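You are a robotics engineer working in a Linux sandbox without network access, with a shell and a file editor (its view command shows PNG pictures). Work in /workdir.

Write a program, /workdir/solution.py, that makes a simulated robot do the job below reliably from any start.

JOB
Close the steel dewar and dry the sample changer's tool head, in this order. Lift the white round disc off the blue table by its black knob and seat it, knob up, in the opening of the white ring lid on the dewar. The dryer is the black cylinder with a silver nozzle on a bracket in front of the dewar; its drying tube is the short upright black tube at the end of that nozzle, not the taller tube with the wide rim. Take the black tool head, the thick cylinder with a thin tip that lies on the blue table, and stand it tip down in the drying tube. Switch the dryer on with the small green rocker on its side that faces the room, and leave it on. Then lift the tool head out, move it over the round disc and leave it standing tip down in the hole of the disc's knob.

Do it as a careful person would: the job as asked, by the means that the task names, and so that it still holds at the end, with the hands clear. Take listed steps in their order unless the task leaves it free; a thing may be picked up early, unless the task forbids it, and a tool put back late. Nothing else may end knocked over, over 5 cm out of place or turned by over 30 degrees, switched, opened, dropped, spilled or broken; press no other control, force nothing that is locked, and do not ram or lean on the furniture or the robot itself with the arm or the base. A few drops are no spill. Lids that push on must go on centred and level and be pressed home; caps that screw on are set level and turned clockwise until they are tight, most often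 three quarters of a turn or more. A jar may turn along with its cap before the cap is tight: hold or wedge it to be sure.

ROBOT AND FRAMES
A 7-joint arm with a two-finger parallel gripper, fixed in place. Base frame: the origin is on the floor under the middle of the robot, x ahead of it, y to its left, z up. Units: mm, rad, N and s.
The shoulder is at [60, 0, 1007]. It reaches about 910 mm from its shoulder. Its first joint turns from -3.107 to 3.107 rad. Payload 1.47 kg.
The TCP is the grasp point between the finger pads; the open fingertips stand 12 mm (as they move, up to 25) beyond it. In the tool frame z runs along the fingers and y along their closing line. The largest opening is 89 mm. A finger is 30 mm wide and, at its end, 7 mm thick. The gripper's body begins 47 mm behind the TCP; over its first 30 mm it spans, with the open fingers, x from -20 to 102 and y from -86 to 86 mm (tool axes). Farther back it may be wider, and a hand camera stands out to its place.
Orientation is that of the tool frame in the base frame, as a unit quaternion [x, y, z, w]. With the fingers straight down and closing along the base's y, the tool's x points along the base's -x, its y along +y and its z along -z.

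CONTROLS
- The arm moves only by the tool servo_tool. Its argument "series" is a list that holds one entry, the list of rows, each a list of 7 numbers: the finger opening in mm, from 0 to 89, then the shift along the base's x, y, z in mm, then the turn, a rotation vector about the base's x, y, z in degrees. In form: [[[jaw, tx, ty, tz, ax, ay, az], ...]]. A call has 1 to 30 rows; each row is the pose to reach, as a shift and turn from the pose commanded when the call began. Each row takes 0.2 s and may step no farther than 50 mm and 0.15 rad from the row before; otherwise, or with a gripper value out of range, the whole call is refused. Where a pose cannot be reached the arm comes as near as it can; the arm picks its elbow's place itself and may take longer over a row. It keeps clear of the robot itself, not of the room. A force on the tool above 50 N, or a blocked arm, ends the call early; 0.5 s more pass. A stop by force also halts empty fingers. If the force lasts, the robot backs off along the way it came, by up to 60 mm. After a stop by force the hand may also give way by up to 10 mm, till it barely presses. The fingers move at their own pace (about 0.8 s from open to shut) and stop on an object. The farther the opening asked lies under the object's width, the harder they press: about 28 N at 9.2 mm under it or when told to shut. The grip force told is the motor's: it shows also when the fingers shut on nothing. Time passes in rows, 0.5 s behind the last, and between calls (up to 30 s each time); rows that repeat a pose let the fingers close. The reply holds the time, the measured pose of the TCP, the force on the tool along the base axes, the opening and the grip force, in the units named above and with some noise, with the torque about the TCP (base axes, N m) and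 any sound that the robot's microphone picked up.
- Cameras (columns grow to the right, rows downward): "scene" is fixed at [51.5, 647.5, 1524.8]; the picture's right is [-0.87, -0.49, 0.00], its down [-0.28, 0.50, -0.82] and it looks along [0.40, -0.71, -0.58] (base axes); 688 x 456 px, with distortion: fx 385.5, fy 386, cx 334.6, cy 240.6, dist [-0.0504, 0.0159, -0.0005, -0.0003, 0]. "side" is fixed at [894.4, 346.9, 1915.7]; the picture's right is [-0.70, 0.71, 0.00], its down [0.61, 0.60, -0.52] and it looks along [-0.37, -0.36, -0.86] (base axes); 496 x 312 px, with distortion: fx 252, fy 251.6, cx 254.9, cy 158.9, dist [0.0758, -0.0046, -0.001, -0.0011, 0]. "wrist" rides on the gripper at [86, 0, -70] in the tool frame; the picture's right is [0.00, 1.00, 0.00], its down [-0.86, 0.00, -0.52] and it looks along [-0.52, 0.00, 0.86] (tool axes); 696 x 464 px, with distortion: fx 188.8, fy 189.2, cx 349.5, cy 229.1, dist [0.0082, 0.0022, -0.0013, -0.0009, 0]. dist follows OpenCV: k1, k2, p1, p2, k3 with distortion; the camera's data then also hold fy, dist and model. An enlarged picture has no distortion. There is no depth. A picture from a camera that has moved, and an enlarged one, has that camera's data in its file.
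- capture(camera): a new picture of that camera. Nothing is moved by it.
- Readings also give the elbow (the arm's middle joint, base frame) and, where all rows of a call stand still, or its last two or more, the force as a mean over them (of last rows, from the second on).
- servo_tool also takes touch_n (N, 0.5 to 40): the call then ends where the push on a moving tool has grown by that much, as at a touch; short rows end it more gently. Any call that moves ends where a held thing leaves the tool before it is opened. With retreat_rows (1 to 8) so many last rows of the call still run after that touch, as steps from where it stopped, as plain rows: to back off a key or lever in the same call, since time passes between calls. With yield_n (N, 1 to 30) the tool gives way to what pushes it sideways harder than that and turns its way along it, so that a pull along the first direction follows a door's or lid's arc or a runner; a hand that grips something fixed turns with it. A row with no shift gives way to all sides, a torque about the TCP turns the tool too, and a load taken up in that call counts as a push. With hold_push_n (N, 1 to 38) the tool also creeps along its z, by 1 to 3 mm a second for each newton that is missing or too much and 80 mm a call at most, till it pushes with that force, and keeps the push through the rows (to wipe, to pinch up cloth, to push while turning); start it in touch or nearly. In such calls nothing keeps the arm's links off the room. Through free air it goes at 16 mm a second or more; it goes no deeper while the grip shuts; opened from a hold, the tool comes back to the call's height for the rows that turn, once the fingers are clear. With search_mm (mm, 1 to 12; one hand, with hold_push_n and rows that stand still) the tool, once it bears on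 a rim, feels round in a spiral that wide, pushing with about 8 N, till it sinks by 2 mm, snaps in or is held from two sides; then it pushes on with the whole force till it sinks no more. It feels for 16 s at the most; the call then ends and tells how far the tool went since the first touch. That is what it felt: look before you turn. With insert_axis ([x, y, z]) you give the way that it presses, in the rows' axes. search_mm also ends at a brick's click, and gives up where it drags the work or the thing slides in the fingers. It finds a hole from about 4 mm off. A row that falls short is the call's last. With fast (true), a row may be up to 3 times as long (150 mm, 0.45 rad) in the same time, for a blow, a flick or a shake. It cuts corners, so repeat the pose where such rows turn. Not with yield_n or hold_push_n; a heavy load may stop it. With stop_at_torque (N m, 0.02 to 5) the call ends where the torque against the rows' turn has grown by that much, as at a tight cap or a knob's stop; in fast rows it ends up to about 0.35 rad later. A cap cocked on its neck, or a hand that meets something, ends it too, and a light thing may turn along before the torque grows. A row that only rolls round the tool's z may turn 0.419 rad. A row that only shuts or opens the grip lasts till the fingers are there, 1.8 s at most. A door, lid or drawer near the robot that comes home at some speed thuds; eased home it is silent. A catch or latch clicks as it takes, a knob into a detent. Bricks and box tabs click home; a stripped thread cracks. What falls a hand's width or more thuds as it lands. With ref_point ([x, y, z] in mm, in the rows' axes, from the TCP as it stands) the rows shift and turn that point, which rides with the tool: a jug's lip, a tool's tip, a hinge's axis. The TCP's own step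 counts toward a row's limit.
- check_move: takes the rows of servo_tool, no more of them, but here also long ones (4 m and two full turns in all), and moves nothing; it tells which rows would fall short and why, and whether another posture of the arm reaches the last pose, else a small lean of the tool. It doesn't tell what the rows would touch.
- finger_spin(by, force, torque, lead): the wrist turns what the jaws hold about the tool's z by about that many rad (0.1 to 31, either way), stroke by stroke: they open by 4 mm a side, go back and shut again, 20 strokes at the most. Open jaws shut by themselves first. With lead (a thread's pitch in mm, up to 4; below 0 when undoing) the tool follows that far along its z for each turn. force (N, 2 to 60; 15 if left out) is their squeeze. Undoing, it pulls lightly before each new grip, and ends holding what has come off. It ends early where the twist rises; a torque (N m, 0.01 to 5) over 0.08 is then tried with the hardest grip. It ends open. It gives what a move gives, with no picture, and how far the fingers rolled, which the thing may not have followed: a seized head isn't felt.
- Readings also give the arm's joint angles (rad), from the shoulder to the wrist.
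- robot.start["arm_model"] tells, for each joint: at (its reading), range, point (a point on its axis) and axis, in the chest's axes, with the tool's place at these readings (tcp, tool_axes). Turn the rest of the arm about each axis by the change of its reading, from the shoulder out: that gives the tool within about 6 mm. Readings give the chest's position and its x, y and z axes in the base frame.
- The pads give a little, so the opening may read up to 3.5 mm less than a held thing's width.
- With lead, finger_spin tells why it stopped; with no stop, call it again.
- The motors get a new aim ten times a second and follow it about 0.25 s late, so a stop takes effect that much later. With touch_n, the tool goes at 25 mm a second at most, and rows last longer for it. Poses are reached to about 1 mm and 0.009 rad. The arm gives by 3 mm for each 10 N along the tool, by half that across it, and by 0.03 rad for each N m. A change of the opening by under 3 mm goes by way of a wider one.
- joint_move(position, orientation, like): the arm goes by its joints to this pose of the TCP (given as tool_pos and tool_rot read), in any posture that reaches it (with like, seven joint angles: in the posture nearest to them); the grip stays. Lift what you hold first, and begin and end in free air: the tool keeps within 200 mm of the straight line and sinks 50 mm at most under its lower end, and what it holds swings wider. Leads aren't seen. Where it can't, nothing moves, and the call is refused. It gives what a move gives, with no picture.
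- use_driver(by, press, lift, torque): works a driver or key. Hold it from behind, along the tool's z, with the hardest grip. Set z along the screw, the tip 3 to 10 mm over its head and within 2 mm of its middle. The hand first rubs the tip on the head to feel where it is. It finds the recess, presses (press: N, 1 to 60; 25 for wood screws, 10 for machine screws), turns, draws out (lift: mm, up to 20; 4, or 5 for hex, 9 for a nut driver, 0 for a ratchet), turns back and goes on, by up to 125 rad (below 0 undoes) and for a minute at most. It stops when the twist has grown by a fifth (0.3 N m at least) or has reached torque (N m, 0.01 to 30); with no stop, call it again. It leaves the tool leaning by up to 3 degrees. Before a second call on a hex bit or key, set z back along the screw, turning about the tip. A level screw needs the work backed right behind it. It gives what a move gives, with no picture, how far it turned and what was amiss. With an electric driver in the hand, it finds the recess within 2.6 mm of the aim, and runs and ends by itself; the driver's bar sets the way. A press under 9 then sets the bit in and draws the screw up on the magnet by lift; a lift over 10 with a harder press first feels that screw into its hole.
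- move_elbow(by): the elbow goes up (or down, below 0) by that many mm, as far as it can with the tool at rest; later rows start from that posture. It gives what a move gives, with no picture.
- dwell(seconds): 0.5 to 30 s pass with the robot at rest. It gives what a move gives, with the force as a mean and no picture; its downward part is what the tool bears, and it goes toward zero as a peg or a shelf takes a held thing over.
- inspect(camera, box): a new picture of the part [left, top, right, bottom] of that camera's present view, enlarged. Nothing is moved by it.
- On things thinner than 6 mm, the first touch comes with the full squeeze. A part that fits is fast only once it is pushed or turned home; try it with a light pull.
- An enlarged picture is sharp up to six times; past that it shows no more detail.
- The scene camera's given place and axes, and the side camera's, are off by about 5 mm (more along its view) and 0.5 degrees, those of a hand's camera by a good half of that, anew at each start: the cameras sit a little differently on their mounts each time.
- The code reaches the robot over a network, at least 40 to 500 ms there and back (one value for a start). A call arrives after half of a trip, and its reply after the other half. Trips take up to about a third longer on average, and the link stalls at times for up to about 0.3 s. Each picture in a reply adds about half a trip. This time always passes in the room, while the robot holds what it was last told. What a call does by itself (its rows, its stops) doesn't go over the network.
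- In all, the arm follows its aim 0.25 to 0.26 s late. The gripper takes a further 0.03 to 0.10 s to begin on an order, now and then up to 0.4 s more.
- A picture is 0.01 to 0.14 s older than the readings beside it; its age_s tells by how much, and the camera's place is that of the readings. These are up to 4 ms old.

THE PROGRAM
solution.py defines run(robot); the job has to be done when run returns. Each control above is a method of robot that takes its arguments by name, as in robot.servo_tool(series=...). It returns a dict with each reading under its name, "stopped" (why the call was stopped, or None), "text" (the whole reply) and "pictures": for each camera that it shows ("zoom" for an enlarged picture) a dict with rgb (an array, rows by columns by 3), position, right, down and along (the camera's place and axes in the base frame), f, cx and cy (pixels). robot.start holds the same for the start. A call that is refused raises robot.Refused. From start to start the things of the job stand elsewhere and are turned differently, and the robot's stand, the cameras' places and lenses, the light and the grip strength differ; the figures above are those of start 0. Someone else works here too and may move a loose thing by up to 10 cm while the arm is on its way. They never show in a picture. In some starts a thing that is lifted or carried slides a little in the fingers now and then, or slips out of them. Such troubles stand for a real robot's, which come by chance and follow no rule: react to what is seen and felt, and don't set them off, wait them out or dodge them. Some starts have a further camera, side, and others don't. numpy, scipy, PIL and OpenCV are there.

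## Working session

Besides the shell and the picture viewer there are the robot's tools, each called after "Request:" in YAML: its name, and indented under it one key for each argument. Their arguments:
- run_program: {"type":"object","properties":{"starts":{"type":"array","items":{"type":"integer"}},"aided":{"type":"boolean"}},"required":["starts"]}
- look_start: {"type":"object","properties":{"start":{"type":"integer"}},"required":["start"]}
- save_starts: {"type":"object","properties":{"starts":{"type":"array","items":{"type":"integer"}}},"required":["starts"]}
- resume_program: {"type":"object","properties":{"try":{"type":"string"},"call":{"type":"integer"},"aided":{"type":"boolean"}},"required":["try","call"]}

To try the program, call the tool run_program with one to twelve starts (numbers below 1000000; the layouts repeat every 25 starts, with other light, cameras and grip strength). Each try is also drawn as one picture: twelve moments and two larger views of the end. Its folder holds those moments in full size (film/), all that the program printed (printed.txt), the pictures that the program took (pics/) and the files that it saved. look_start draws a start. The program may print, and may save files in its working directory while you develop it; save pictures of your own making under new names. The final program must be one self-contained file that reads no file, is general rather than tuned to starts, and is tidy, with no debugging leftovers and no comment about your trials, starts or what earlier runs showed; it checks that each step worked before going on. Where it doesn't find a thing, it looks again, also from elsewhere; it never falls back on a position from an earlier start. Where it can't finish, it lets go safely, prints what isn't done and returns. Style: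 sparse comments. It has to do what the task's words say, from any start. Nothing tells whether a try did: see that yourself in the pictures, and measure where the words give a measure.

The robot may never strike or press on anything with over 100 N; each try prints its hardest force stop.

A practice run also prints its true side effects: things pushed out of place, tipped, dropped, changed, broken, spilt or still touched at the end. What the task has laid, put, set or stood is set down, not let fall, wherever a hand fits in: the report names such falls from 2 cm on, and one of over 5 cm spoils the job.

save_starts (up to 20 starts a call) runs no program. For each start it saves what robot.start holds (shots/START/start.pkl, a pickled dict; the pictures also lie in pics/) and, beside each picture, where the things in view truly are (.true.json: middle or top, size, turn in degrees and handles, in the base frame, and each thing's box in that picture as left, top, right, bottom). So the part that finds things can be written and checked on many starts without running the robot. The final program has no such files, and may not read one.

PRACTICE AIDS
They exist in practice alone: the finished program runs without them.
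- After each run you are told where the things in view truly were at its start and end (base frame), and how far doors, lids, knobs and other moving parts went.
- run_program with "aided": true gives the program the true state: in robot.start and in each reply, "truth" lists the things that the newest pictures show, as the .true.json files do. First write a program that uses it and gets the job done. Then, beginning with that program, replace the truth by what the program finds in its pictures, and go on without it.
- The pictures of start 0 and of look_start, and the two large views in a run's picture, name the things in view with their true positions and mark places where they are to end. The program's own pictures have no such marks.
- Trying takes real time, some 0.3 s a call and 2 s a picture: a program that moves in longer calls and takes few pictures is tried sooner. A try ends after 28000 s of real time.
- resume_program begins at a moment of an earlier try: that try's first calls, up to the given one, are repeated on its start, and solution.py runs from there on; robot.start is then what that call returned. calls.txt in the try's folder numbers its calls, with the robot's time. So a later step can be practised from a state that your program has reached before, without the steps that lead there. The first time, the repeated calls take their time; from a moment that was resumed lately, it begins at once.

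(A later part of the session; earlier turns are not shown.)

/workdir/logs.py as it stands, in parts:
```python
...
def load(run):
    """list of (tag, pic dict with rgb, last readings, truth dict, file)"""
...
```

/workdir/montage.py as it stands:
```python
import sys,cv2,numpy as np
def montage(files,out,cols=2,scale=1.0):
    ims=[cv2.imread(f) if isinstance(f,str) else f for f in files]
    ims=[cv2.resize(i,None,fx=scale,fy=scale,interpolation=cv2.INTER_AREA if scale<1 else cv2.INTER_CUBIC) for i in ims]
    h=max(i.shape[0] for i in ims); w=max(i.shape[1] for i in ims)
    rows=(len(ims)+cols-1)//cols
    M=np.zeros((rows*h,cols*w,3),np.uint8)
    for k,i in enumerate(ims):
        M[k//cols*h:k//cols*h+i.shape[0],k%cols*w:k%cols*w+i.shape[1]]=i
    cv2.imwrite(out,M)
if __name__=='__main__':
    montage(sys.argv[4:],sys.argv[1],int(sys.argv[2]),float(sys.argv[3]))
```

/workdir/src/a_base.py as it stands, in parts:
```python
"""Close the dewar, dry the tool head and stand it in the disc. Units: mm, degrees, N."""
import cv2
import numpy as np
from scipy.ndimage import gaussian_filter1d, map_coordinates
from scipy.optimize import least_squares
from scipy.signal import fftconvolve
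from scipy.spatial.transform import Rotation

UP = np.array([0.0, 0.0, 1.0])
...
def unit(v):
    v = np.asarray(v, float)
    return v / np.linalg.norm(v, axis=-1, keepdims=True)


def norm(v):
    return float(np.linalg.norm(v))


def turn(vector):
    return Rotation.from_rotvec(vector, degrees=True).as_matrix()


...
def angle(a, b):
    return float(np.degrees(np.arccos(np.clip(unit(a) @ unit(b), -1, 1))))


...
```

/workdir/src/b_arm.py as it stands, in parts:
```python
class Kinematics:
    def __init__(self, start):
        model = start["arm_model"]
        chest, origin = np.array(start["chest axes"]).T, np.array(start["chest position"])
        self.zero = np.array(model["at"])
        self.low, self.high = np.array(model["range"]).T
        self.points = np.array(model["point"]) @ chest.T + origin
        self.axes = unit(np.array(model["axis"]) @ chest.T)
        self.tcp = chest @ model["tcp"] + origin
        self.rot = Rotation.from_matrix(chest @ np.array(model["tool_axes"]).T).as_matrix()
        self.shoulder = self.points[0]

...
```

Request:
run_program:
  starts: [10,4,2]
  aided: true

```text
start 10: the program ran to its end; ended at 299 s after 188 calls; force stops 1, the hardest at 50 N; side effects: none; picture: runs/017_start10/film.png
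truly, at the start (base frame, mm): round disc middle [679.0, 184.0, 815.0], turned 111.0 degrees; ring lid seat top [679.0, -168.0, 1008.0], turned -90.0 degrees; tool head middle [652.0, 472.0, 825.0], turned -90.0 degrees; drying tube top [435.0, -553.0, 882.0], turned -90.0 degrees; dryer switch middle [397.0, -397.0, 863.0], turned to 12.0 degrees (shut 12.0, open -12.0); disc port top [679.0, 184.0, 786.0], turned 111.0 degrees
truly, at the end (base frame, mm): round disc middle [675.0, 217.0, 815.0], turned 118.0 degrees; ring lid seat top [679.0, -168.0, 1008.0], turned -90.0 degrees; tool head middle [652.0, 472.0, 825.0], turned -90.0 degrees; drying tube top [435.0, -553.0, 882.0], turned -90.0 degrees; dryer switch middle [397.0, -397.0, 863.0], turned to 12.0 degrees (shut 12.0, open -12.0); disc port top [675.0, 217.0, 786.0], turned 118.0 degrees; right shutter lamp middle [849.0, 174.0, 885.0], turned -90.0 degrees; x-ray lamp middle [864.0, 250.0, 885.0], turned -90.0 degrees; spot lamp lead middle [849.0, 59.0, 883.0]; lamp lead middle [916.0, 215.0, 809.0]; lamp lead middle [911.0, 163.0, 809.0]; left shutter lamp middle [902.0, 327.0, 885.0], turned -90.0 degrees; small spot lamp middle [898.0, 35.0, 943.0], turned -90.0 degrees; left mirror knob middle [990.0, 313.0, 1039.0], turned to 0.0 degrees (shut -150.0, open 150.0); right mirror knob middle [995.0, 97.0, 1033.0], turned to 40.0 degrees (shut -150.0, open 150.0); ring lid middle [679.0, -168.0, 1005.0], turned -90.0 degrees
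truly, parts that move: dryer switch turns from 12 (shut) to -12 (open) degrees: 12 at the start, 12 to 12 on the way, 12 at the end; left mirror knob turns from -150 (shut) to 150 (open) degrees: 0 at the start, 0 to 0 on the way, 0 at the end; right mirror knob turns from -150 (shut) to 150 (open) degrees: 40 at the start, 40 to 40 on the way, 40 at the end
0 0 2 zt -2.9 zg -0.2 F 5.4 70.9 70.9 [  0.1  -0.3 -12.9] 0 [  0.   -0.2 -12. ] 0 
3 0 2 zt -3.0 zg 0.0 F 5.1 70.6 70.6 [  0.8   0.5 -12.5] 0 [  0.5   0.9 -12.2] 0 
3 -5 2 zt -3.1 zg 0.1 F 8.9 70.3 70.3 [ -2.2  -3.5 -11. ] 0 [ -3.2  -3.3 -12.6] 2 
6 -8 2 zt -3.0 zg 0.1 F 7.9 70.3 0.0 [ -4.4  -5.2 -12.2] 0 [ -8.1 -12.1 -54.3] 0 stopped in row 5: the held thi
3 0 0 zt -3.3 zg 0.0 F 2.9 70.3 0.0 [  5.1  -4.3 -41.4] 0 [  5.1  -4.3 -41.4] 0 stopped in row 6: the held thi
0 0 0 zt -2.7 zg 0.1 F 5.1 70.1 70.1 [ -1.   -2.1 -10.9] 0 [ -1.8  -1.5 -11.3] 0 
10 -10 3 zt -2.9 zg 0.1 F 8.6 70.2 0.0 [ -3.8  -5.4 -13.7] 0 [-10.7  -9.5 -43.8] 0 stopped in row 7: the force on
0 0 2 zt -2.7 zg 0.2 F 8.0 70.6 70.6 [ -0.4  -0.3 -11.9] 0 [ -2.6  -2.2 -11.9] 0 
3 0 2 zt -3.0 zg 0.0 F 7.2 70.6 70.6 [  0.3  -0.4 -12.5] 0 [ -2.8  -3.6 -12.8] 3 
3 -5 2 zt -3.0 zg -0.1 F 6.7 70.2 70.2 [ -2.2  -3.2 -11.3] 0 [ -2.8  -3.5 -12.9] 3 
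6 -8 2 zt -3.0 zg 0.0 F 7.9 70.3 70.3 [ -4.7  -4.8 -13.3] 0 [ -3.8  -4.9 -12.3] 0 
3 0 0 zt -3.1 zg 0.2 F 4.5 70.6 70.6 [ -0.1   0.  -12.9] 0 [ -1.2  -1.5 -12.9] 3 
0 0 0 zt -2.8 zg 0.1 F 3.0 70.7 0.0 [  0.4  -0.2 -11. ] 0 [  3.    1.3 -49.5] 0 stopped in row 8: the held thi
10 -10 3 zt -2.6 zg -0.1 F 8.1 70.5 42.5 [ -4.8  -4.5 -39.2] 0 [ -3.8  -4.5 -39.2] 0 stopped in row 7: the held thi

start 4: the program ran to its end; ended at 307 s after 190 calls; force stops 0; side effects: none; picture: runs/017_start4/film.png
truly, at the start (base frame, mm): round disc middle [242.0, 647.0, 815.0], turned -149.0 degrees; ring lid seat top [528.0, 362.0, 1008.0], turned -45.0 degrees; tool head middle [56.0, 795.0, 825.0], turned -45.0 degrees; drying tube top [628.0, -84.0, 882.0], turned -45.0 degrees; disc port top [242.0, 647.0, 786.0], turned -149.0 degrees; ring lid middle [528.0, 362.0, 1005.0], turned -45.0 degrees
truly, at the end (base frame, mm): round disc middle [239.0, 641.0, 815.0], turned -153.0 degrees; ring lid seat top [528.0, 362.0, 1008.0], turned -45.0 degrees; tool head middle [56.0, 795.0, 825.0], turned -45.0 degrees; drying tube top [628.0, -84.0, 882.0], turned -45.0 degrees; disc port top [239.0, 641.0, 786.0], turned -153.0 degrees; right shutter lamp middle [406.0, 723.0, 885.0], turned -45.0 degrees; x-ray lamp middle [363.0, 787.0, 885.0], turned -45.0 degrees; lamp lead middle [425.0, 800.0, 809.0]; left shutter lamp middle [336.0, 869.0, 885.0], turned -45.0 degrees; spot lamp lead middle [487.0, 642.0, 883.0]; lamp lead middle [458.0, 759.0, 809.0]; small spot lamp middle [540.0, 660.0, 943.0], turned -45.0 degrees; left mirror knob middle [408.0, 921.0, 1039.0], turned to 0.0 degrees (shut -150.0, open 150.0); green sample puck middle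 [546.0, 437.0, 862.0], turned -45.0 degrees; right mirror knob middle [564.0, 772.0, 1033.0], turned to 40.0 degrees (shut -150.0, open 150.0); blue sample pin middle [561.0, 422.0, 881.0], turned -45.0 degrees
truly, parts that move: right mirror knob turns from -150 (shut) to 150 (open) degrees: 40 at the start, 40 to 40 on the way, 40 at the end; left mirror knob turns from -150 (shut) to 150 (open) degrees: 0 at the start, 0 to 0 on the way, 0 at the end
0 0 2 zt -2.9 zg 0.1 F 6.4 70.7 70.7 [  0.3   0.1 -11.2] 0 [  0.2  -0.1 -11.5] 0 
3 0 2 zt -2.8 zg 0.1 F 7.2 70.9 70.9 [  0.4   0.2 -12.3] 0 [ -0.4   0.6 -11.4] 0 
3 -5 2 zt -2.7 zg 0.0 F 6.6 70.6 70.6 [  0.5  -3.6 -11.9] 0 [  0.7  -3.8 -12.1] 0 
6 -8 2 zt -2.9 zg -0.1 F 7.2 70.7 70.7 [  0.3  -6.9 -12.1] 0 [  0.1  -7.3 -12.2] 0 
3 0 0 zt -2.6 zg 0.0 F 3.8 71.0 71.0 [ -0.1   0.8 -12. ] 0 [ -0.5   1.3 -11.5] 0 
0 0 0 zt -2.9 zg -0.1 F 3.7 70.9 70.2 [  1.   -1.9 -10.4] 0 [  0.1  -5.6 -13. ] 0 
10 -10 3 zt -3.2 zg -0.1 F 8.4 70.4 70.4 [  0.7  -5.7 -13.2] 0 [  0.5  -6.5 -13.5] 0 
0 0 2 zt -2.9 zg 0.1 F 7.6 70.5 70.5 [  0.1  -1.2 -11.4] 0 [  0.4  -0.9 -11.4] 0 
3 0 2 zt -3.0 zg 0.2 F 5.8 70.5 42.2 [  0.3   1.9 -38. ] 0 [  0.3   1.9 -38. ] 0 stopped in row 7: the held thi
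3 -5 2 zt -3.2 zg 0.0 F 6.8 70.3 70.3 [  0.2  -4.9 -11.3] 0 [  0.3  -6.9 -12.4] 4 
6 -8 2 zt -3.0 zg -0.1 F 7.7 70.5 70.5 [  1.1  -6.4 -12.5] 0 [  0.1  -7.1 -13. ] 2 
3 0 0 zt -3.0 zg -0.1 F 4.6 70.3 42.2 [ -0.3   0.3 -37.9] 0 [ -0.3   0.3 -37.9] 0 
0 0 0 zt -2.8 zg 0.1 F 3.1 70.7 70.7 [  0.1   0.  -11.5] 0 [ -0.4  -0.6 -11.4] 0 
10 -10 3 zt -2.8 zg 0.1 F 7.6 70.2 70.2 [  0.1  -6.2 -13. ] 0 [  0.4  -6.2 -13.7] 0

start 2: the program ran to its end; ended at 370 s after 193 calls; force stops 0; side effects: none; picture: runs/017_start2/film.png
truly, at the start (base frame, mm): round disc middle [288.0, 515.0, 815.0], turned -36.0 degrees; ring lid seat top [528.0, 291.0, 1008.0], turned -45.0 degrees; tool head middle [56.0, 724.0, 825.0], turned -45.0 degrees; drying tube top [628.0, -154.0, 882.0], turned -45.0 degrees; dryer switch middle [491.0, -71.0, 863.0], turned to 12.0 degrees (shut 12.0, open -12.0); disc port top [288.0, 515.0, 786.0], turned -36.0 degrees; ring lid middle [528.0, 291.0, 1005.0], turned -45.0 degrees
truly, at the end (base frame, mm): round disc middle [273.0, 558.0, 815.0], turned -33.0 degrees; ring lid seat top [528.0, 291.0, 1008.0], turned -45.0 degrees; tool head middle [56.0, 724.0, 825.0], turned -45.0 degrees; drying tube top [628.0, -154.0, 882.0], turned -45.0 degrees; disc port top [273.0, 558.0, 786.0], turned -33.0 degrees; right shutter lamp middle [406.0, 652.0, 885.0], turned -45.0 degrees; x-ray lamp middle [363.0, 717.0, 885.0], turned -45.0 degrees; spot lamp lead middle [487.0, 572.0, 883.0]; lamp lead middle [458.0, 689.0, 809.0]; lamp lead middle [425.0, 729.0, 809.0]; left shutter lamp middle [336.0, 798.0, 885.0], turned -45.0 degrees; small spot lamp middle [540.0, 589.0, 943.0], turned -45.0 degrees; green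 sample puck middle [546.0, 366.0, 862.0], turned -45.0 degrees; left mirror knob middle [408.0, 851.0, 1039.0], turned to 0.0 degrees (shut -150.0, open 150.0); right mirror knob middle [564.0, 701.0, 1033.0], turned to 40.0 degrees (shut -150.0, open 150.0); ring lid middle [528.0, 291.0, 1005.0], turned -45.0 degrees
truly, parts that move: dryer switch turns from 12 (shut) to -12 (open) degrees: 12 at the start, 12 to 12 on the way, 12 at the end; left mirror knob turns from -150 (shut) to 150 (open) degrees: 0 at the start, 0 to 0 on the way, 0 at the end; right mirror knob turns from -150 (shut) to 150 (open) degrees: 40 at the start, 40 to 40 on the way, 40 at the end
0 0 2 zt -2.8 zg 0.2 F 6.7 70.7 70.7 [  0.4  -0.4 -11.5] 0 [ -0.1  -0.4 -11.2] 1 
3 0 2 zt -3.0 zg 0.0 F 7.3 70.7 70.7 [  0.4  -0.4 -12. ] 0 [  0.5  -0.4 -11.8] 4 
3 -5 2 zt -3.3 zg -0.1 F 5.5 70.6 0.3 [  0.6  -3.8 -11.4] 0 [  0.7  24.6 -46.5] 0 stopped in row 7: the held thi
6 -8 2 zt -2.9 zg -0.1 F 7.7 71.0 71.0 [  0.2  -6.  -12.9] 0 [  0.5  -6.9 -12.5] 0 
3 0 0 zt -2.8 zg 0.1 F 6.9 70.9 42.3 [  2.8   1.9 -38.3] 0 [  2.8   1.9 -38.3] 0 stopped in row 6: the held thi
0 0 0 zt -3.1 zg 0.1 F 3.5 70.4 70.4 [ -0.3  -1.4 -10.8] 0 [  0.6  -0.9 -12.5] 0 
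10 -10 3 zt -2.8 zg 0.3 F 10.3 70.3 0.0 [  0.4  -7.2 -13.7] 0 [-10.9   0.4 -42.5] 0 stopped in row 5: the held thi
0 0 2 zt -2.8 zg 0.3 F 7.9 70.5 70.5 [  0.4  -0.2 -10.9] 0 [  0.7  -4.  -12.3] 0 
3 0 2 zt -3.1 zg 0.1 F 8.4 70.5 70.5 [ -0.2   0.6 -11.9] 0 [  0.3   0.8 -12.2] 0 
3 -5 2 zt -3.2 zg -0.1 F 8.2 70.7 70.7 [  0.1  -5.2 -11.9] 0 [  0.7  -5.6 -12.3] 0 
6 -8 2 zt -3.0 zg 0.0 F 11.0 70.7 70.7 [  1.   -5.3 -12.6] 0 [  0.5  -5.7 -12.4] 0 
3 0 0 zt -3.0 zg 0.0 F 3.9 70.4 70.4 [  0.3   1.6 -12.1] 0 [  0.    0.9 -12.2] 0 
0 0 0 zt -2.9 zg 0.1 F 4.7 70.4 70.4 [  0.5  -0.1 -11.6] 0 [ -0.3  -1.2 -12.4] 1 
10 -10 3 zt -2.9 zg 0.3 F 9.4 70.4 70.4 [  0.3  -5.7 -13.2] 0 [  0.8  -5.8 -13.2] 0
```

```bash
cd /workdir && python3 logs.py 4 0.6 014_start1,014_start3,014_start6,014_start10 lid0 lid1 lid2 lid3 >/dev/null
```

```text
(no output)
```

View /workdir/v/a.png

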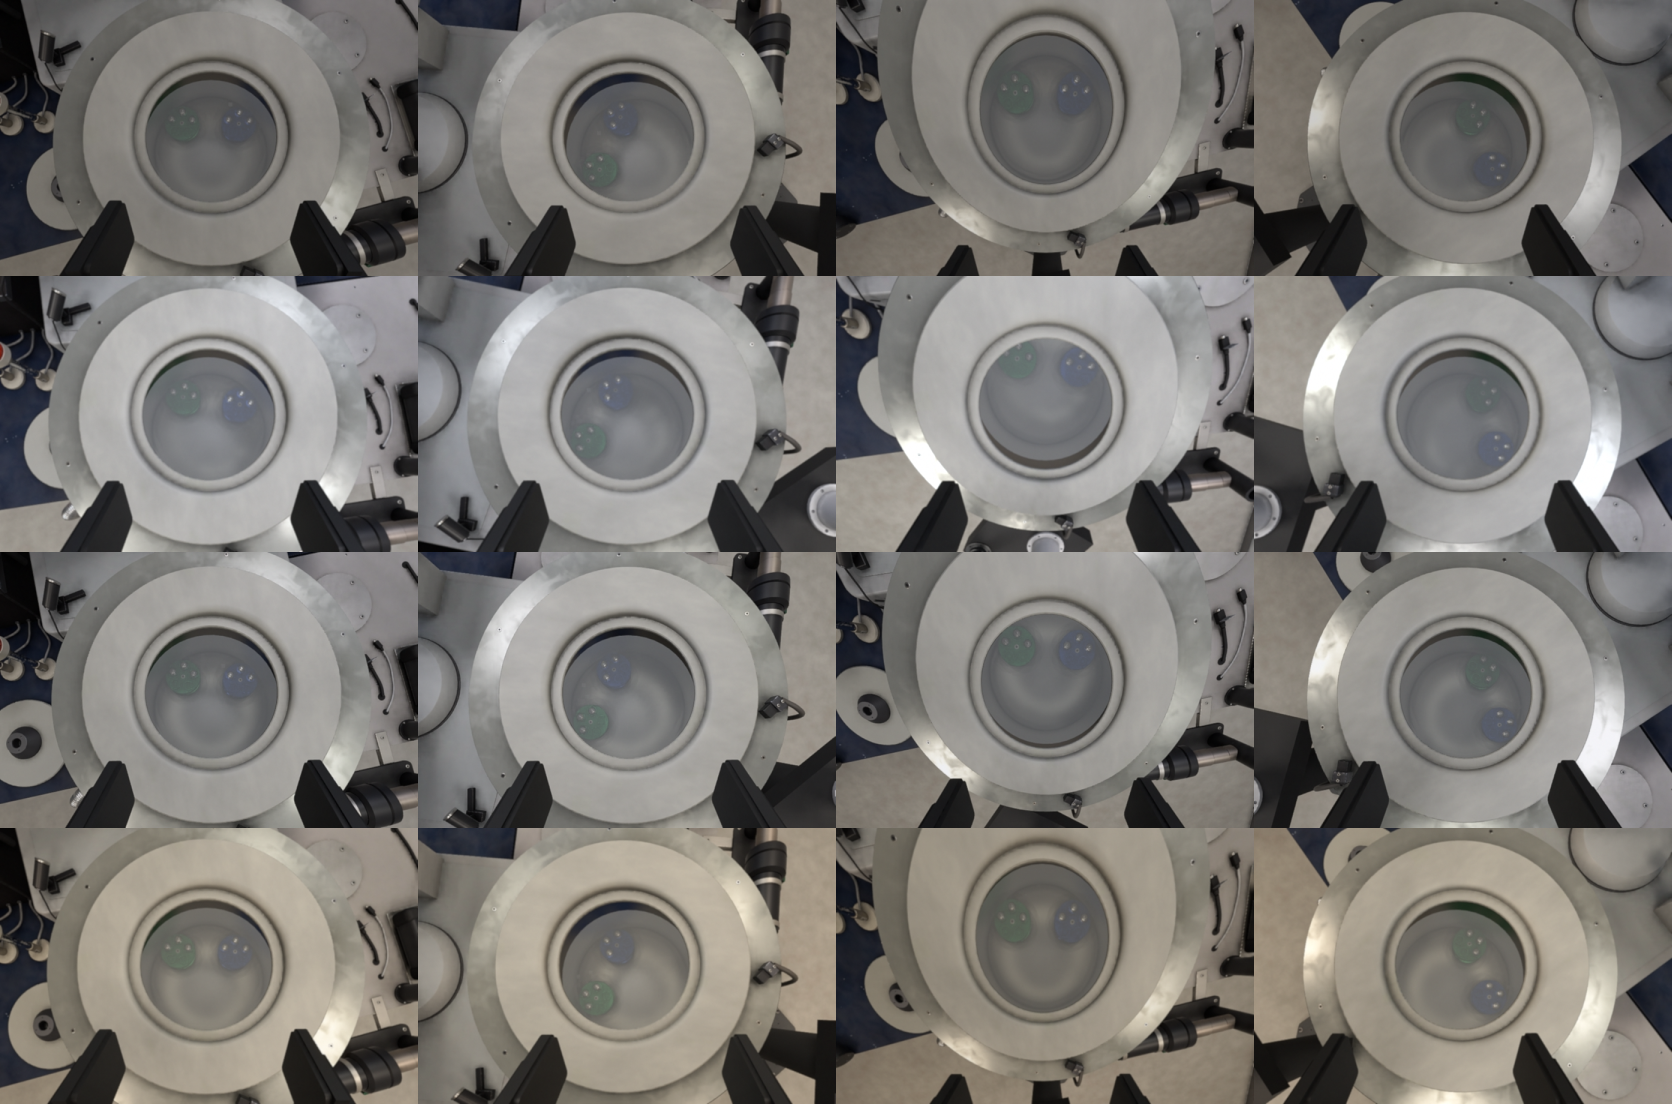

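```bash
cd /workdir && cat > src/c_vision.py <<'E'


class Pose(NamedTuple):
    """Where a round thing is: a point on its axis, and the axis."""
    origin: np.ndarray
    axis: np.ndarray = UP

    def at(self, distance):
        return self.origin + distance * self.axis


class Picture:
    def __init__(self, data):
        self.rgb = np.asarray(data["rgb"], np.float32)
        self.eye = np.array(data["position"], float)
        self.axes = Rotation.from_matrix([data["right"], data["down"], data["along"]]).as_matrix()
        self.focal = np.array([data["f"], data.get("fy") or data["f"]])
        self.middle = np.array([data["cx"], data["cy"]])
        self.dist = np.array(data.get("dist") or [0.0] * 5)

    def remount(self, error):
        """Corrects the camera's place by a shift and a turn, both in its own axes."""
        self.eye = self.eye + error[:3] @ self.axes
        self.axes = turn(error[3:]).T @ self.axes
        return self

    def project(self, points):
        local = (points - self.eye) @ self.axes.T
        xy = np.clip(local[..., :2] / np.maximum(local[..., 2:], 1e-3), -2.2, 2.2)
        k1, k2, p1, p2, _ = self.dist
        square = (xy * xy).sum(-1, keepdims=True)
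        xy = xy * (1 + square * (k1 + square * k2) + 2 * xy @ [[p2], [p1]]) + square * [p2, p1]
        return self.middle + self.focal * xy

    def shades(self, points, tone):
        """A mix of the colour channels at points in the room; nan outside the picture."""
        pixels = self.project(points).astype(np.float32)
        return cv2.remap(self.rgb @ np.float32(tone), pixels, None, cv2.INTER_LINEAR, borderValue=np.nan)


class Shape:
    """The edges by which a round thing is known, as samples along its rims and walls."""

    def __init__(self, *edges, tone=(0.33, 0.34, 0.33)):
        self.level, self.radius, self.phase, self.light, self.cap, self.is_wall = np.vstack(edges).T
        self.tone = tone

    @staticmethod
    def ring(level, radius, light, count):
        """A whole circle; light is 1 where its outside is the lighter side, else -1."""
        return [[level, radius, phase, light, 0, 0] for phase in np.arange(count) * 360 / count]

    @staticmethod
    def end(level, radius, cap, phases):
        """The outline of a dark cylinder's end that faces along (1) or against (-1) the axis."""
        return [[level, radius, side * phase, 1, cap, 0] for phase in phases for side in (1, -1)]

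    @staticmethod
    def wall(first, last, radius, count):
        """Both sides of a dark cylinder."""
        return [[level, radius, side, 1, 0, 1] for level in np.linspace(first, last, count) for side in (1, -1)]

    def outline(self, pose, eye):
        """Edge points and, square to the line of sight, their directions toward the lighter side."""
        origin, axis = pose.origin[..., None, :], pose.axis[..., None, :]
        height = dot(eye - origin, axis)
        toward = eye - origin - height[..., None] * axis + 1e-6
        grazing = np.arccos(np.minimum(self.radius / np.linalg.norm(toward, axis=-1), 1))
        phase = np.radians(np.where(self.cap * (height - self.level) > 0, 180 - self.phase, self.phase))
        phase = np.where(self.is_wall, self.phase * grazing, phase)[..., None]
        radial = np.cos(phase) * unit(toward) + np.sin(phase) * np.cross(axis, unit(toward))
        points = origin + self.level[:, None] * axis + self.radius[:, None] * radial
        across = unit(np.cross(np.where(self.is_wall[:, None], axis, np.cross(axis, radial)), points - eye))
        return points, across * (self.light * np.sign(dot(across, radial + self.cap[:, None] * axis)))[..., None]

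    def match(self, picture, poses, reach):
        """For many poses, how well the shades this far to either side of the edges agree: -1 to 1."""
        origins, axes = np.broadcast_arrays(*poses)
        scores = []
        for k in range(0, len(origins), 4000):
            points, across = self.outline(Pose(origins[k:k + 4000], axes[k:k + 4000]), picture.eye)
            light, dark = (picture.shades(points + side * reach * across, self.tone) for side in (1, -1))
            scores.append(np.nan_to_num(np.tanh(8 * (light - dark) / (abs(light + dark) + 20))).mean(-1))
        return np.concatenate(scores)

    def search(self, picture, poses, reach, count=4):
        """The best few poses, well apart from each other."""
        origins, axes = np.broadcast_arrays(*poses)
        scores, found = self.match(picture, poses, reach), []
        for _ in range(count):
            k = scores.argmax()
            if scores[k] > 0.2:
                found.append(Pose(origins[k], axes[k]))
            scores[(np.linalg.norm(origins - origins[k], axis=1) < 3 * reach) & (axes @ axes[k] > 0.99)] = 0
        return found

    def edges(self, picture, pose, reach):
        """Model points, the planes of sight of the edges seen near them, and each point's gap to its plane."""
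        points, across = self.outline(pose, picture.eye)
        pixel = norm(points.mean(0) - picture.eye) / picture.focal[0]
        steps = np.arange(-reach - 2 * pixel, reach + 2 * pixel, pixel / 4)
        shades = picture.shades(points[:, None] + steps[:, None] * across[:, None], self.tone)
        seen = np.isfinite(shades).all(1)
        points, across, shades = points[seen], across[seen], shades[seen]
        slope = gaussian_filter1d(shades, 4, order=1)
        peak = (slope > np.roll(slope, 1, 1)) & (slope >= np.roll(slope, -1, 1)) & (abs(steps) < reach + pixel)
        strength = peak * 14 * slope / (abs(shades) + 25)
        best = (np.sqrt(np.maximum(strength, 0)) / (1 + (steps / (reach + pixel)) ** 2)).argmax(1)
        clear = strength[np.arange(len(best)), best] > 0.06
        return points[clear], across[clear], -steps[best[clear]], max(pixel, 0.4), seen.sum()

    def fit(self, pictures, pose, slack, reach=6.0, mount_slack=(1e-6, 1e-6)):
        """Refines a pose. slack is how far it may be off: sideways, in height (mm) and in tilt (degrees).
        Returns the pose, the share of the edges that agree with it, and the camera's mounting error."""
        stiffness = 1 / np.repeat([*slack, *mount_slack], [2, 1, 3, 3, 3]) ** 2
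        total = np.zeros(12)
        for window in np.r_[reach, np.geomspace(reach, 1.0, 5), 1.0]:
            views = [copy(picture).remount(total[6:]) for picture in pictures]
            rows, gaps, pixels, seen = [], [], [], 0
            for view in views:
                points, across, gap, pixel, count = self.edges(view, pose, window)
                spin = np.radians(np.cross(points - pose.origin, across))
                pan = np.radians(np.cross(across, points - view.eye))
                rows.append(np.hstack([across, spin, -across @ view.axes.T, pan @ view.axes.T]))
                gaps.append(gap)
                pixels.append(np.full(len(gap), pixel))
                seen += max(count, 0.7 * len(self.level))
            rows, gaps, pixels = np.vstack(rows), np.concatenate(gaps), np.concatenate(pixels)
            step = np.zeros(12)
            for scale in np.geomspace(window / 2, window / 8, 6):
                weights = 1 / (1 + ((gaps + rows @ step) / (scale + pixels / 3)) ** 2) ** 2 / pixels ** 2
                step = -np.linalg.solve(rows.T * weights @ rows + np.diag(stiffness),
                                        rows.T * weights @ gaps + stiffness * total)
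            total += step
            pose = Pose(pose.origin + step[:3], turn(step[3:6]) @ pose.axis)
        return pose, (abs(gaps + rows @ step) < 0.8 * pixels + 0.2).sum() / seen, total[6:]


def grid(centre, half, step):
    """Points of a level circular patch."""
    ticks = np.arange(-half, half + step / 2, step)
    offsets = np.stack(np.meshgrid(ticks, ticks, [0.0]), -1).reshape(-1, 3)
    return centre + offsets[np.linalg.norm(offsets, axis=1) <= half + step / 2]


# Origins: the seat in the lid, the underside of the disc, the tube's mouth, the thick end of the tool head.
LID = Shape(Shape.ring(0.5, 82.3, 1, 72), Shape.ring(10, 154.3, -1, 48))
DISC = Shape(Shape.ring(8, 95, -1, 48), Shape.ring(11, 35.5, 1, 32), Shape.ring(31, 20.9, -1, 24),
             Shape.ring(31, 10.4, 1, 16))
TUBE = Shape(Shape.ring(0, 14.3, 1, 36), Shape.wall(-35, -3, 19.5, 8))
TOOL = Shape(Shape.wall(3, 30, 28, 8), Shape.wall(58, 134, 14.5, 18), Shape.wall(150, 182, 5.8, 8),
             Shape.end(0, 28, -1, (10, 30, 50)), Shape.end(33, 28, 1, (55, 70)),
             Shape.end(138, 14.2, 1, (40, 55)), Shape.end(184, 5.6, 1, (5, 20, 35)), tone=(-0.5, 0, 1.5))
E
python3 - <<'E'
s=open('/workdir/src/a_base.py').read()
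s=s.replace("import cv2\n","from copy import copy\nfrom typing import NamedTuple\n\nimport cv2\n")
s=s.replace("def turn(vector):","def dot(a, b):\n    return (a * b).sum(-1)\n\n\ndef turn(vector):")
s=s.replace("gaussian_filter1d, map_coordinates","gaussian_filter1d").replace("from scipy.signal import fftconvolve\n","")
open('/workdir/src/a_base.py','w').write(s)
E
cat > dev.py <<'E'
import glob, time, logs, pickle
for f in ('src/a_base.py','src/b_arm.py','src/c_vision.py'): exec(compile(open(f).read(),f,'exec'))
from montage import montage
np.set_printoptions(precision=2,suppress=True,linewidth=170)
def pic(e,mount=None):
    p=Picture(logs.rgb(e)); del e['pic']['rgb']
    return p.remount(mount) if mount is not None and e['name'] in('wrist','zoom') else p
def draw(p,*items,scale=1):
    im=np.ascontiguousarray(p.rgb[...,::-1].astype(np.uint8)); im=cv2.resize(im,None,fx=scale,fy=scale,interpolation=cv2.INTER_CUBIC)
    for k,(sh,pose) in enumerate(items):
        for u in p.project(sh.outline(pose,p.eye)[0]): cv2.circle(im,tuple(int(v) for v in np.round(((u+.5)*scale-.5)*16)),16,[(0,0,255),(0,255,0),(255,0,255)][k%3],-1,cv2.LINE_AA,4)
    return im
def true(e,n): t=e['truth'][n]; return np.array(t.get('centre',t.get('top')),float)
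def calib(run):
    L=logs.load(run); E=[e for e in L if e['tag'] in('lid0','lid1','lid2','lid3')]
    return L,LID.fit([pic(e) for e in E],Pose(true(E[0],'ring lid seat')+[2,-2,0]),(20,10,.01),8,(5,1))
E
cat > t5.py <<'E'
from dev import *
for run in sorted(glob.glob('runs/01[34]_*')):
    t=time.time(); L,(pose,q,m)=calib(run)
    print(run,pose.origin-true(L[-1],'ring lid seat'),round(q,2),m,round(time.time()-t,1))
    for e in L:
        if e['tag'] in('lid0','lid1','lid2','lid3'):
            p,q,_=LID.fit([pic(e,m)],pose,(20,20,.01),3); print('   ',p.origin-pose.origin,round(q,2),end='')
    print()
E
python3 t5.py
```

```text
runs/013_start0 [-1.56  0.33 -0.18] 0.87 [ 1.66 -3.32  6.66 -0.4   0.06  0.15] 0.3
    [-0.47  0.38  0.49] 0.93    [ 0.29  0.11 -0.02] 0.78    [ 0.1  -0.23  0.01] 0.92    [-0.24 -0.05 -0.14] 0.92
runs/013_start19 [-0.89  1.24 -0.65] 0.8 [ 0.13 -0.44  7.36 -0.49 -0.03  0.31] 0.3
    [-0.55  0.64  1.01] 0.91    [-0.   -0.04  0.13] 0.75    [-0.02 -0.23 -0.16] 0.8    [ 0.12  0.08 -0.37] 0.94
runs/013_start4 [-0.68 -1.21 -0.49] 0.84 [ 0.12 -5.03  4.54 -0.37  0.05 -0.34] 0.3
    [-0.6  -0.18  0.52] 0.86    [ 0.19  0.32 -0.13] 0.84    [ 0.14 -0.21  0.2 ] 0.83    [-0.11 -0.26 -0.12] 0.94
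runs/014_start1 [-0.2   0.48  1.23] 0.83 [-1.11 -0.22  3.09 -0.53 -0.06 -0.18] 0.3
    [ 0.71 -0.2   0.24] 0.87    [-0.07  0.11 -0.03] 0.89    [-0.03  0.09 -0.38] 0.92    [-0.25 -0.04  0.24] 0.78
runs/014_start10 [-0.19  0.34  0.8 ] 0.84 [ 2.02 -0.95  3.3  -0.54  0.28  0.17] 0.3
    [ 0.6  -0.09  0.21] 0.88    [-0.17  0.06 -0.04] 0.88    [-0.01  0.13 -0.35] 0.92    [-0.45 -0.05  0.01] 0.75
runs/014_start3 [ 0.33  0.56 -3.39] 0.83 [-1.73 -1.55  9.1  -0.47  0.47 -0.21] 0.3
    [-0.09  0.    0.14] 0.88    [ 0.01 -0.08 -0.18] 0.88    [0.08 0.02 0.13] 0.82    [0.24 0.13 0.26] 0.84
runs/014_start4 [ 0.48 -1.11 -0.75] 0.86 [ 0.08 -5.58  3.87 -0.53  0.14 -0.56] 0.3
    [-0.1   0.08  0.11] 0.88    [ 0.01 -0.05  0.02] 0.88    [ 0.02 -0.01 -0.04] 0.84    [ 0.16  0.06 -0.05] 0.82
runs/014_start5 [ 0.48 -0.69 -1.25] 0.86 [-2.31 -4.62  1.49 -0.02 -0.23 -0.32] 0.3
    [ 0.08 -0.13 -0.02] 0.88    [-0.01  0.11  0.06] 0.87    [-0.01 -0.04 -0.07] 0.88    [-0.15 -0.01  0.11] 0.82
runs/014_start6 [ 0.63  0.53 -1.92] 0.87 [-2.18 -4.32  8.41 -0.36 -0.03  0.34] 0.3
    [-0.03 -0.03  0.15] 0.89    [ 0.03 -0.02 -0.14] 0.9    [0.   0.03 0.01] 0.85    [ 0.03 -0.02  0.15] 0.85
runs/014_start7 [-0.42 -1.36 -2.43] 0.85 [-0.68 -1.97 -1.3  -0.26 -0.03 -0.13] 0.4
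    [-0.07  0.12 -0.  ] 0.89    [-0.03 -0.07 -0.05] 0.87    [-0.03  0.03 -0.15] 0.8    [ 0.27 -0.13 -0.07] 0.82
runs/014_start9 [-0.07 -0.98 -3.6 ] 0.84 [ 2.01 -2.73 -0.42 -0.61  0.15 -0.45] 0.3
    [-0.16  0.09 -0.09] 0.88    [0.01 0.   0.1 ] 0.87    [ 0.07 -0.    0.14] 0.8    [ 0.01  0.04 -0.11] 0.83
```

```bash
cd /workdir && cat runs/014_start3/pics/000_wrist.json | tr -d ' \n'; echo; cat runs/014_start3/pics/$(ls runs/014_start3/pics | grep zoom.json | head -1) | tr -d ' \n'; echo; cat > t6.py <<'E'
from dev import *
import sys
runs=sorted(glob.glob('runs/01[34]_*')); data=[]
for run in runs:
    L,(pose,q,m)=calib(run); obs=[]
    for e in L:
        if e['tag'] in('lid0','lid1','lid2','lid3'):
            raw=pic(e); p=copy(raw).remount(m); po,_,_=LID.fit([p],pose,(20,20,.01),3)
            P,A,g,px,n=LID.edges(p,po,1.0); Q=P-g[:,None]*A
            ring=(np.linalg.norm((P-po.origin)[:,:2],axis=1)>100).astype(int)
            raw.rgb=None; obs.append((raw,p.project(Q),ring))
    data.append((pose.origin,m,obs,true(L[-1],'ring lid seat')))
def res_run(g,x,obs):
    out=[]
    for raw,uv,ring in obs:
        p=copy(raw).remount(x[3:9]); d=np.c_[(uv-p.middle-g[4:6])/(p.focal*(1+x[9]/100)),np.ones(len(uv))]@p.axes
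        z=x[2]+g[2:4][ring]; Q=p.eye+d*((z-p.eye[2])/d[:,2])[:,None]
        out.append(np.linalg.norm(Q[:,:2]-x[:2],axis=1)-g[:2][ring])
    return np.concatenate(out)
for fz,ff in ((1,0),(1,1),(0,1)):
    def res(v):
        g=v[:6]; X=v[6:].reshape(-1,10)
        return np.concatenate([res_run(g,x,d[2]) for x,d in zip(X,data)]+[(X[:,2]-1008)*(10 if fz else .01),X[:,9]*(.01 if ff else 100),g[4:6]*10,X[:,3:6].ravel()*.02])
    v0=np.r_[82.3,154.3,.5,10,0,0,np.concatenate([np.r_[d[0][:2],1008,d[1],0] for d in data])]
    s=least_squares(res,v0,loss='soft_l1',f_scale=.3,max_nfev=25); print('fixz',fz,'freef',ff,s.x[:6],'cost',round(s.cost,1),np.median(abs(s.fun)))
    X=s.x[6:].reshape(-1,10); X[:,:3]-=[d[3] for d in data]; print(X)
E
python3 t6.py
```

```text
{"position":[207.5,127.1,1390.7],"right":[-0.0016,1.0,0.0016],"down":[0.8562,0.0005,0.5166],"along":[0.5166,0.0021,-0.8562],"f":188.8,"cx":349.5,"cy":229.1,"fy":189.2,"dist":[0.0082,0.0022,-0.0013,-0.0009,0],"model":"radial","age_s":0.098}
{"position":[448.7,292.8,1271.9],"right":[0.5995,-0.8004,0.0003],"down":[-0.7984,-0.5981,-0.0688],"along":[0.0552,0.0409,-0.9977],"f":349.9,"cx":349.3,"cy":278.6,"age_s":0.097}
fixz 1 freef 0 [ 82.27 153.52  -0.45  10.6    0.01  -0.19] cost 288.9 0.26898800209541207
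[[-1.55  0.41  0.58  1.61 -3.61  6.79 -0.42  0.05  0.22 -0.  ]
 [-1.02  1.31  0.37  0.15 -0.59  7.49 -0.48 -0.03  0.3   0.  ]
 [-0.72 -1.37  0.45  0.09 -5.27  4.76 -0.38  0.08 -0.36  0.  ]
 [-0.16  0.57  0.95 -1.13 -0.58  4.19 -0.57 -0.07 -0.18 -0.01]
 [-0.33  0.5   0.67  1.98 -1.27  4.21 -0.59  0.28  0.14 -0.  ]
 [ 0.39  0.75 -1.15 -1.78 -1.39  7.72 -0.39  0.43 -0.03  0.  ]
 [ 0.48 -1.1   0.    0.11 -5.52  3.96 -0.48  0.13 -0.49  0.  ]
 [ 0.44 -0.75 -0.05 -2.32 -4.48  1.18  0.05 -0.23 -0.25 -0.  ]
 [ 0.57  0.5  -0.15 -2.21 -4.01  7.58 -0.26 -0.01  0.31 -0.  ]
 [-0.45 -1.34 -0.38 -0.69 -1.64 -2.39 -0.15 -0.01 -0.25 -0.  ]
 [-0.06 -0.94 -1.29  2.06 -2.46 -1.99 -0.52  0.14 -0.35  0.  ]]
fixz 1 freef 1 [ 83.48 155.72  -1.4    9.88   0.02  -0.05] cost 255.8 0.24694593066534765
[[-1.09  0.27  1.02  1.39 -3.02  4.   -0.46  0.08  0.25 -0.45]
 [-0.63  0.92  0.64  0.4   1.19  3.54 -0.34 -0.04  0.21  0.13]
 [-0.13 -0.93  0.49 -0.16 -4.65  1.24 -0.39  0.12 -0.37 -0.02]
 [ 0.27  0.47  0.02 -0.74 -0.8  -0.59 -0.73 -0.14 -0.2   1.04]
 [ 0.14  0.39  0.    2.4  -1.16  0.74 -0.69  0.21  0.11  0.46]
 [ 0.36  0.69 -0.46 -1.82 -0.29  7.84 -0.31  0.45 -0.05 -1.35]
 [ 0.48 -1.1   0.    0.15 -4.4   1.33 -0.39  0.11 -0.46 -0.07]
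 [ 0.45 -0.74 -0.01 -2.56 -2.94 -0.62  0.21 -0.2  -0.21 -0.4 ]
 [ 0.63  0.53 -0.03 -2.35 -2.17  7.07 -0.04  0.    0.37 -0.9 ]
 [-0.34 -1.41 -0.08 -0.88  0.63 -2.9   0.15 -0.   -0.07 -0.92]
 [-0.09 -0.98 -0.75  2.38 -0.92 -2.05 -0.36  0.1  -0.47 -1.19]]
fixz 0 freef 1 [ 84.31 157.3   -2.38   9.06   0.03   0.06] cost 227.7 0.22340263687968331
[[ -1.07   0.27   2.08   1.45  -2.07   3.05  -0.45   0.08   0.25  -1.2 ]
 [ -0.62   0.92   1.74   0.41   2.27   2.56  -0.31  -0.04   0.21  -0.62]
 [ -0.16  -0.96   1.64  -0.15  -3.45   0.17  -0.35   0.12  -0.37  -0.76]
 [  0.55   0.38  -0.15  -0.65  -0.35  -1.85  -0.73  -0.16  -0.2    0.93]
 [  0.4    0.31  -0.59   2.47  -0.91  -0.63  -0.73   0.21   0.12   0.54]
 [  0.33   0.68  -1.12  -2.07   0.11  -0.81  -0.3    0.48  -0.02   1.6 ]
 [  0.5   -1.09   0.14   0.08  -3.92  -3.3   -0.37   0.12  -0.4    1.  ]
 [  0.46  -0.74  -0.32  -2.7   -2.52  -6.03   0.21  -0.18  -0.16   1.11]
 [  0.63   0.53  -0.68  -2.46  -1.82   1.77  -0.05   0.01   0.4    0.76]
 [ -0.36  -1.42  -1.26  -1.04   1.23 -10.03   0.18   0.02  -0.02   1.54]
 [ -0.1   -1.    -1.51   2.24  -0.45 -11.72  -0.34   0.12  -0.39   2.04]]
```

```bash
cd /workdir && cat > t7.py <<'E'
from dev import *
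ims=[]
for run in ('runs/014_start3','runs/014_start1'):
    L,(pose,q,m)=calib(run)
    for e in L:
        if e['tag'] in('lid0','lid2'):
            p=pic(e,m); a=np.radians(np.arange(0,360,.45)); rows=[]
            for z,r0,r1 in ((.5,74,104),(10,146,162)):
                r=np.arange(r0,r1,.15); P=pose.origin+np.stack([np.cos(a)*r[:,None],np.sin(a)*r[:,None],z+0*a*r[:,None]],-1)
                uv=p.project(P).astype(np.float32); im=cv2.remap(p.rgb,uv,None,cv2.INTER_CUBIC)
                im=np.clip(im*220/np.percentile(im,90),0,255)
                k=int(((82.3 if z<5 else 154.3)-r0)/.15); im[k,::6]=(255,0,0); rows.append(im)
            ims.append(np.vstack(rows)[...,::-1].astype(np.uint8)); print(p.eye-pose.origin)
montage(ims,'v/a.png',2,1)
E
python3 t7.py
```

```text
[-42.92 -31.08 258.32]
[ 54.48  42.36 254.72]
[-51.89  14.99 259.61]
[-18.59   6.95 256.05]
```

View /workdir/v/a.png

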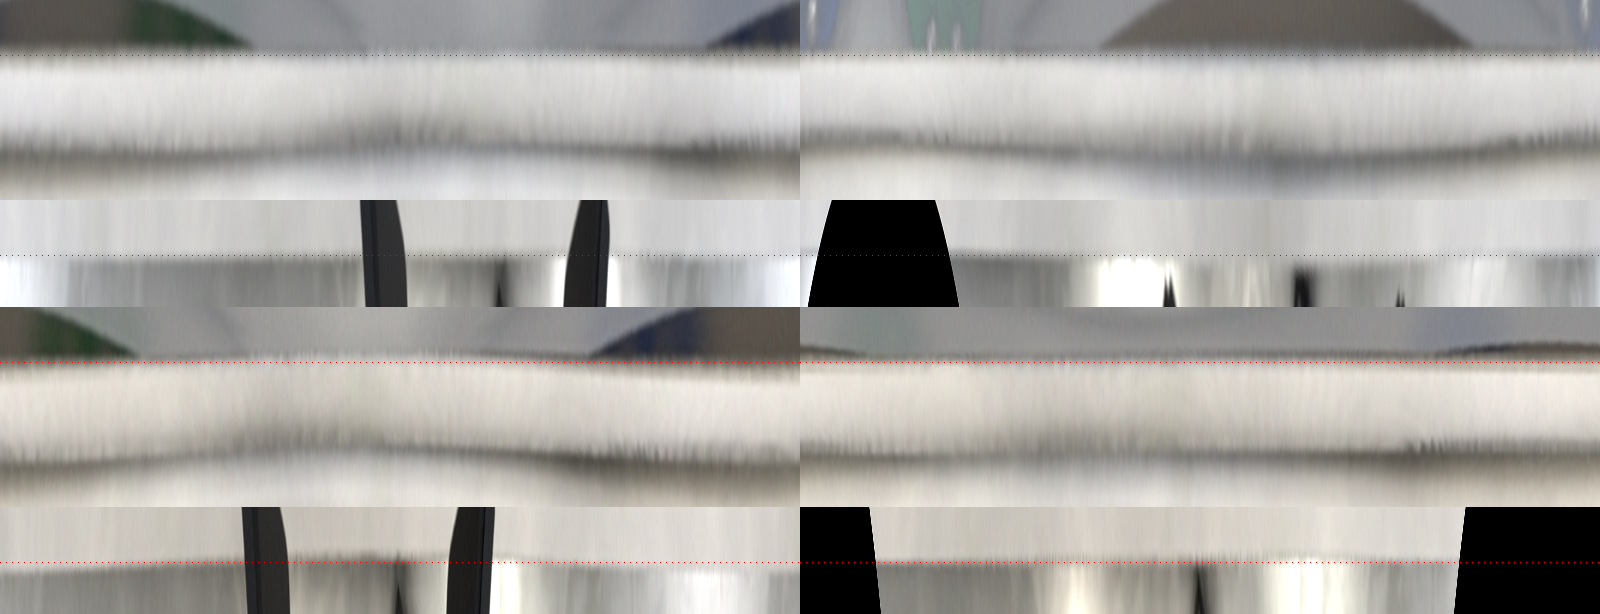

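```bash
cd /workdir && sed -i 's/(20,10,.01),8,(5,1))/(20,.1,.01),8,(5,.5))/' dev.py && cat > t8.py <<'E'
from dev import *
ims=[]
for run in sorted(glob.glob('runs/01[34]_*')):
    L,(pose,q,m)=calib(run); print(run,m,pose.origin-true(L[-1],'ring lid seat'))
    for e in L:
        if e['tag'] in('tablewide','dischover','discdown','discheld','discabove','discin','discseated'):
            p=pic(e,m); t=true(e,'round disc')-[0,0,15.5]
            po,q,_=DISC.fit([p],Pose(t+[2,2,1]),(20,20,3),5)
            print('   %-11s'%e['tag'],po.origin-t,'tilt %.1f q %.2f'%(angle(po.axis,UP),q),'z %.1f'%po.origin[2])
            if run.endswith('start7'): ims.append(draw(p,(DISC,po)))
montage(ims[1:],'v/a.png',3,.8)
E
python3 t8.py
```

```text
runs/013_start0 [ 1.77 -2.97  6.59 -0.35  0.06  0.09] [-1.7   0.35 -0.  ]Traceback (most recent call last):
  File "/workdir/t8.py", line 7, in <module>
    p=pic(e,m); t=true(e,'round disc')-[0,0,15.5]
  File "/workdir/dev.py", line 6, in pic
    p=Picture(logs.rgb(e)); del e['pic']['rgb']
  File "src/c_vision.py", line 19, in __init__
    self.dist = np.array(data.get("dist") or [0.0] * 5)
                         ^^^^^^^^^^^^^^^^^^^^^^^^^^^^^
ValueError: The truth value of an array with more than one element is ambiguous. Use a.any() or a.all()
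```

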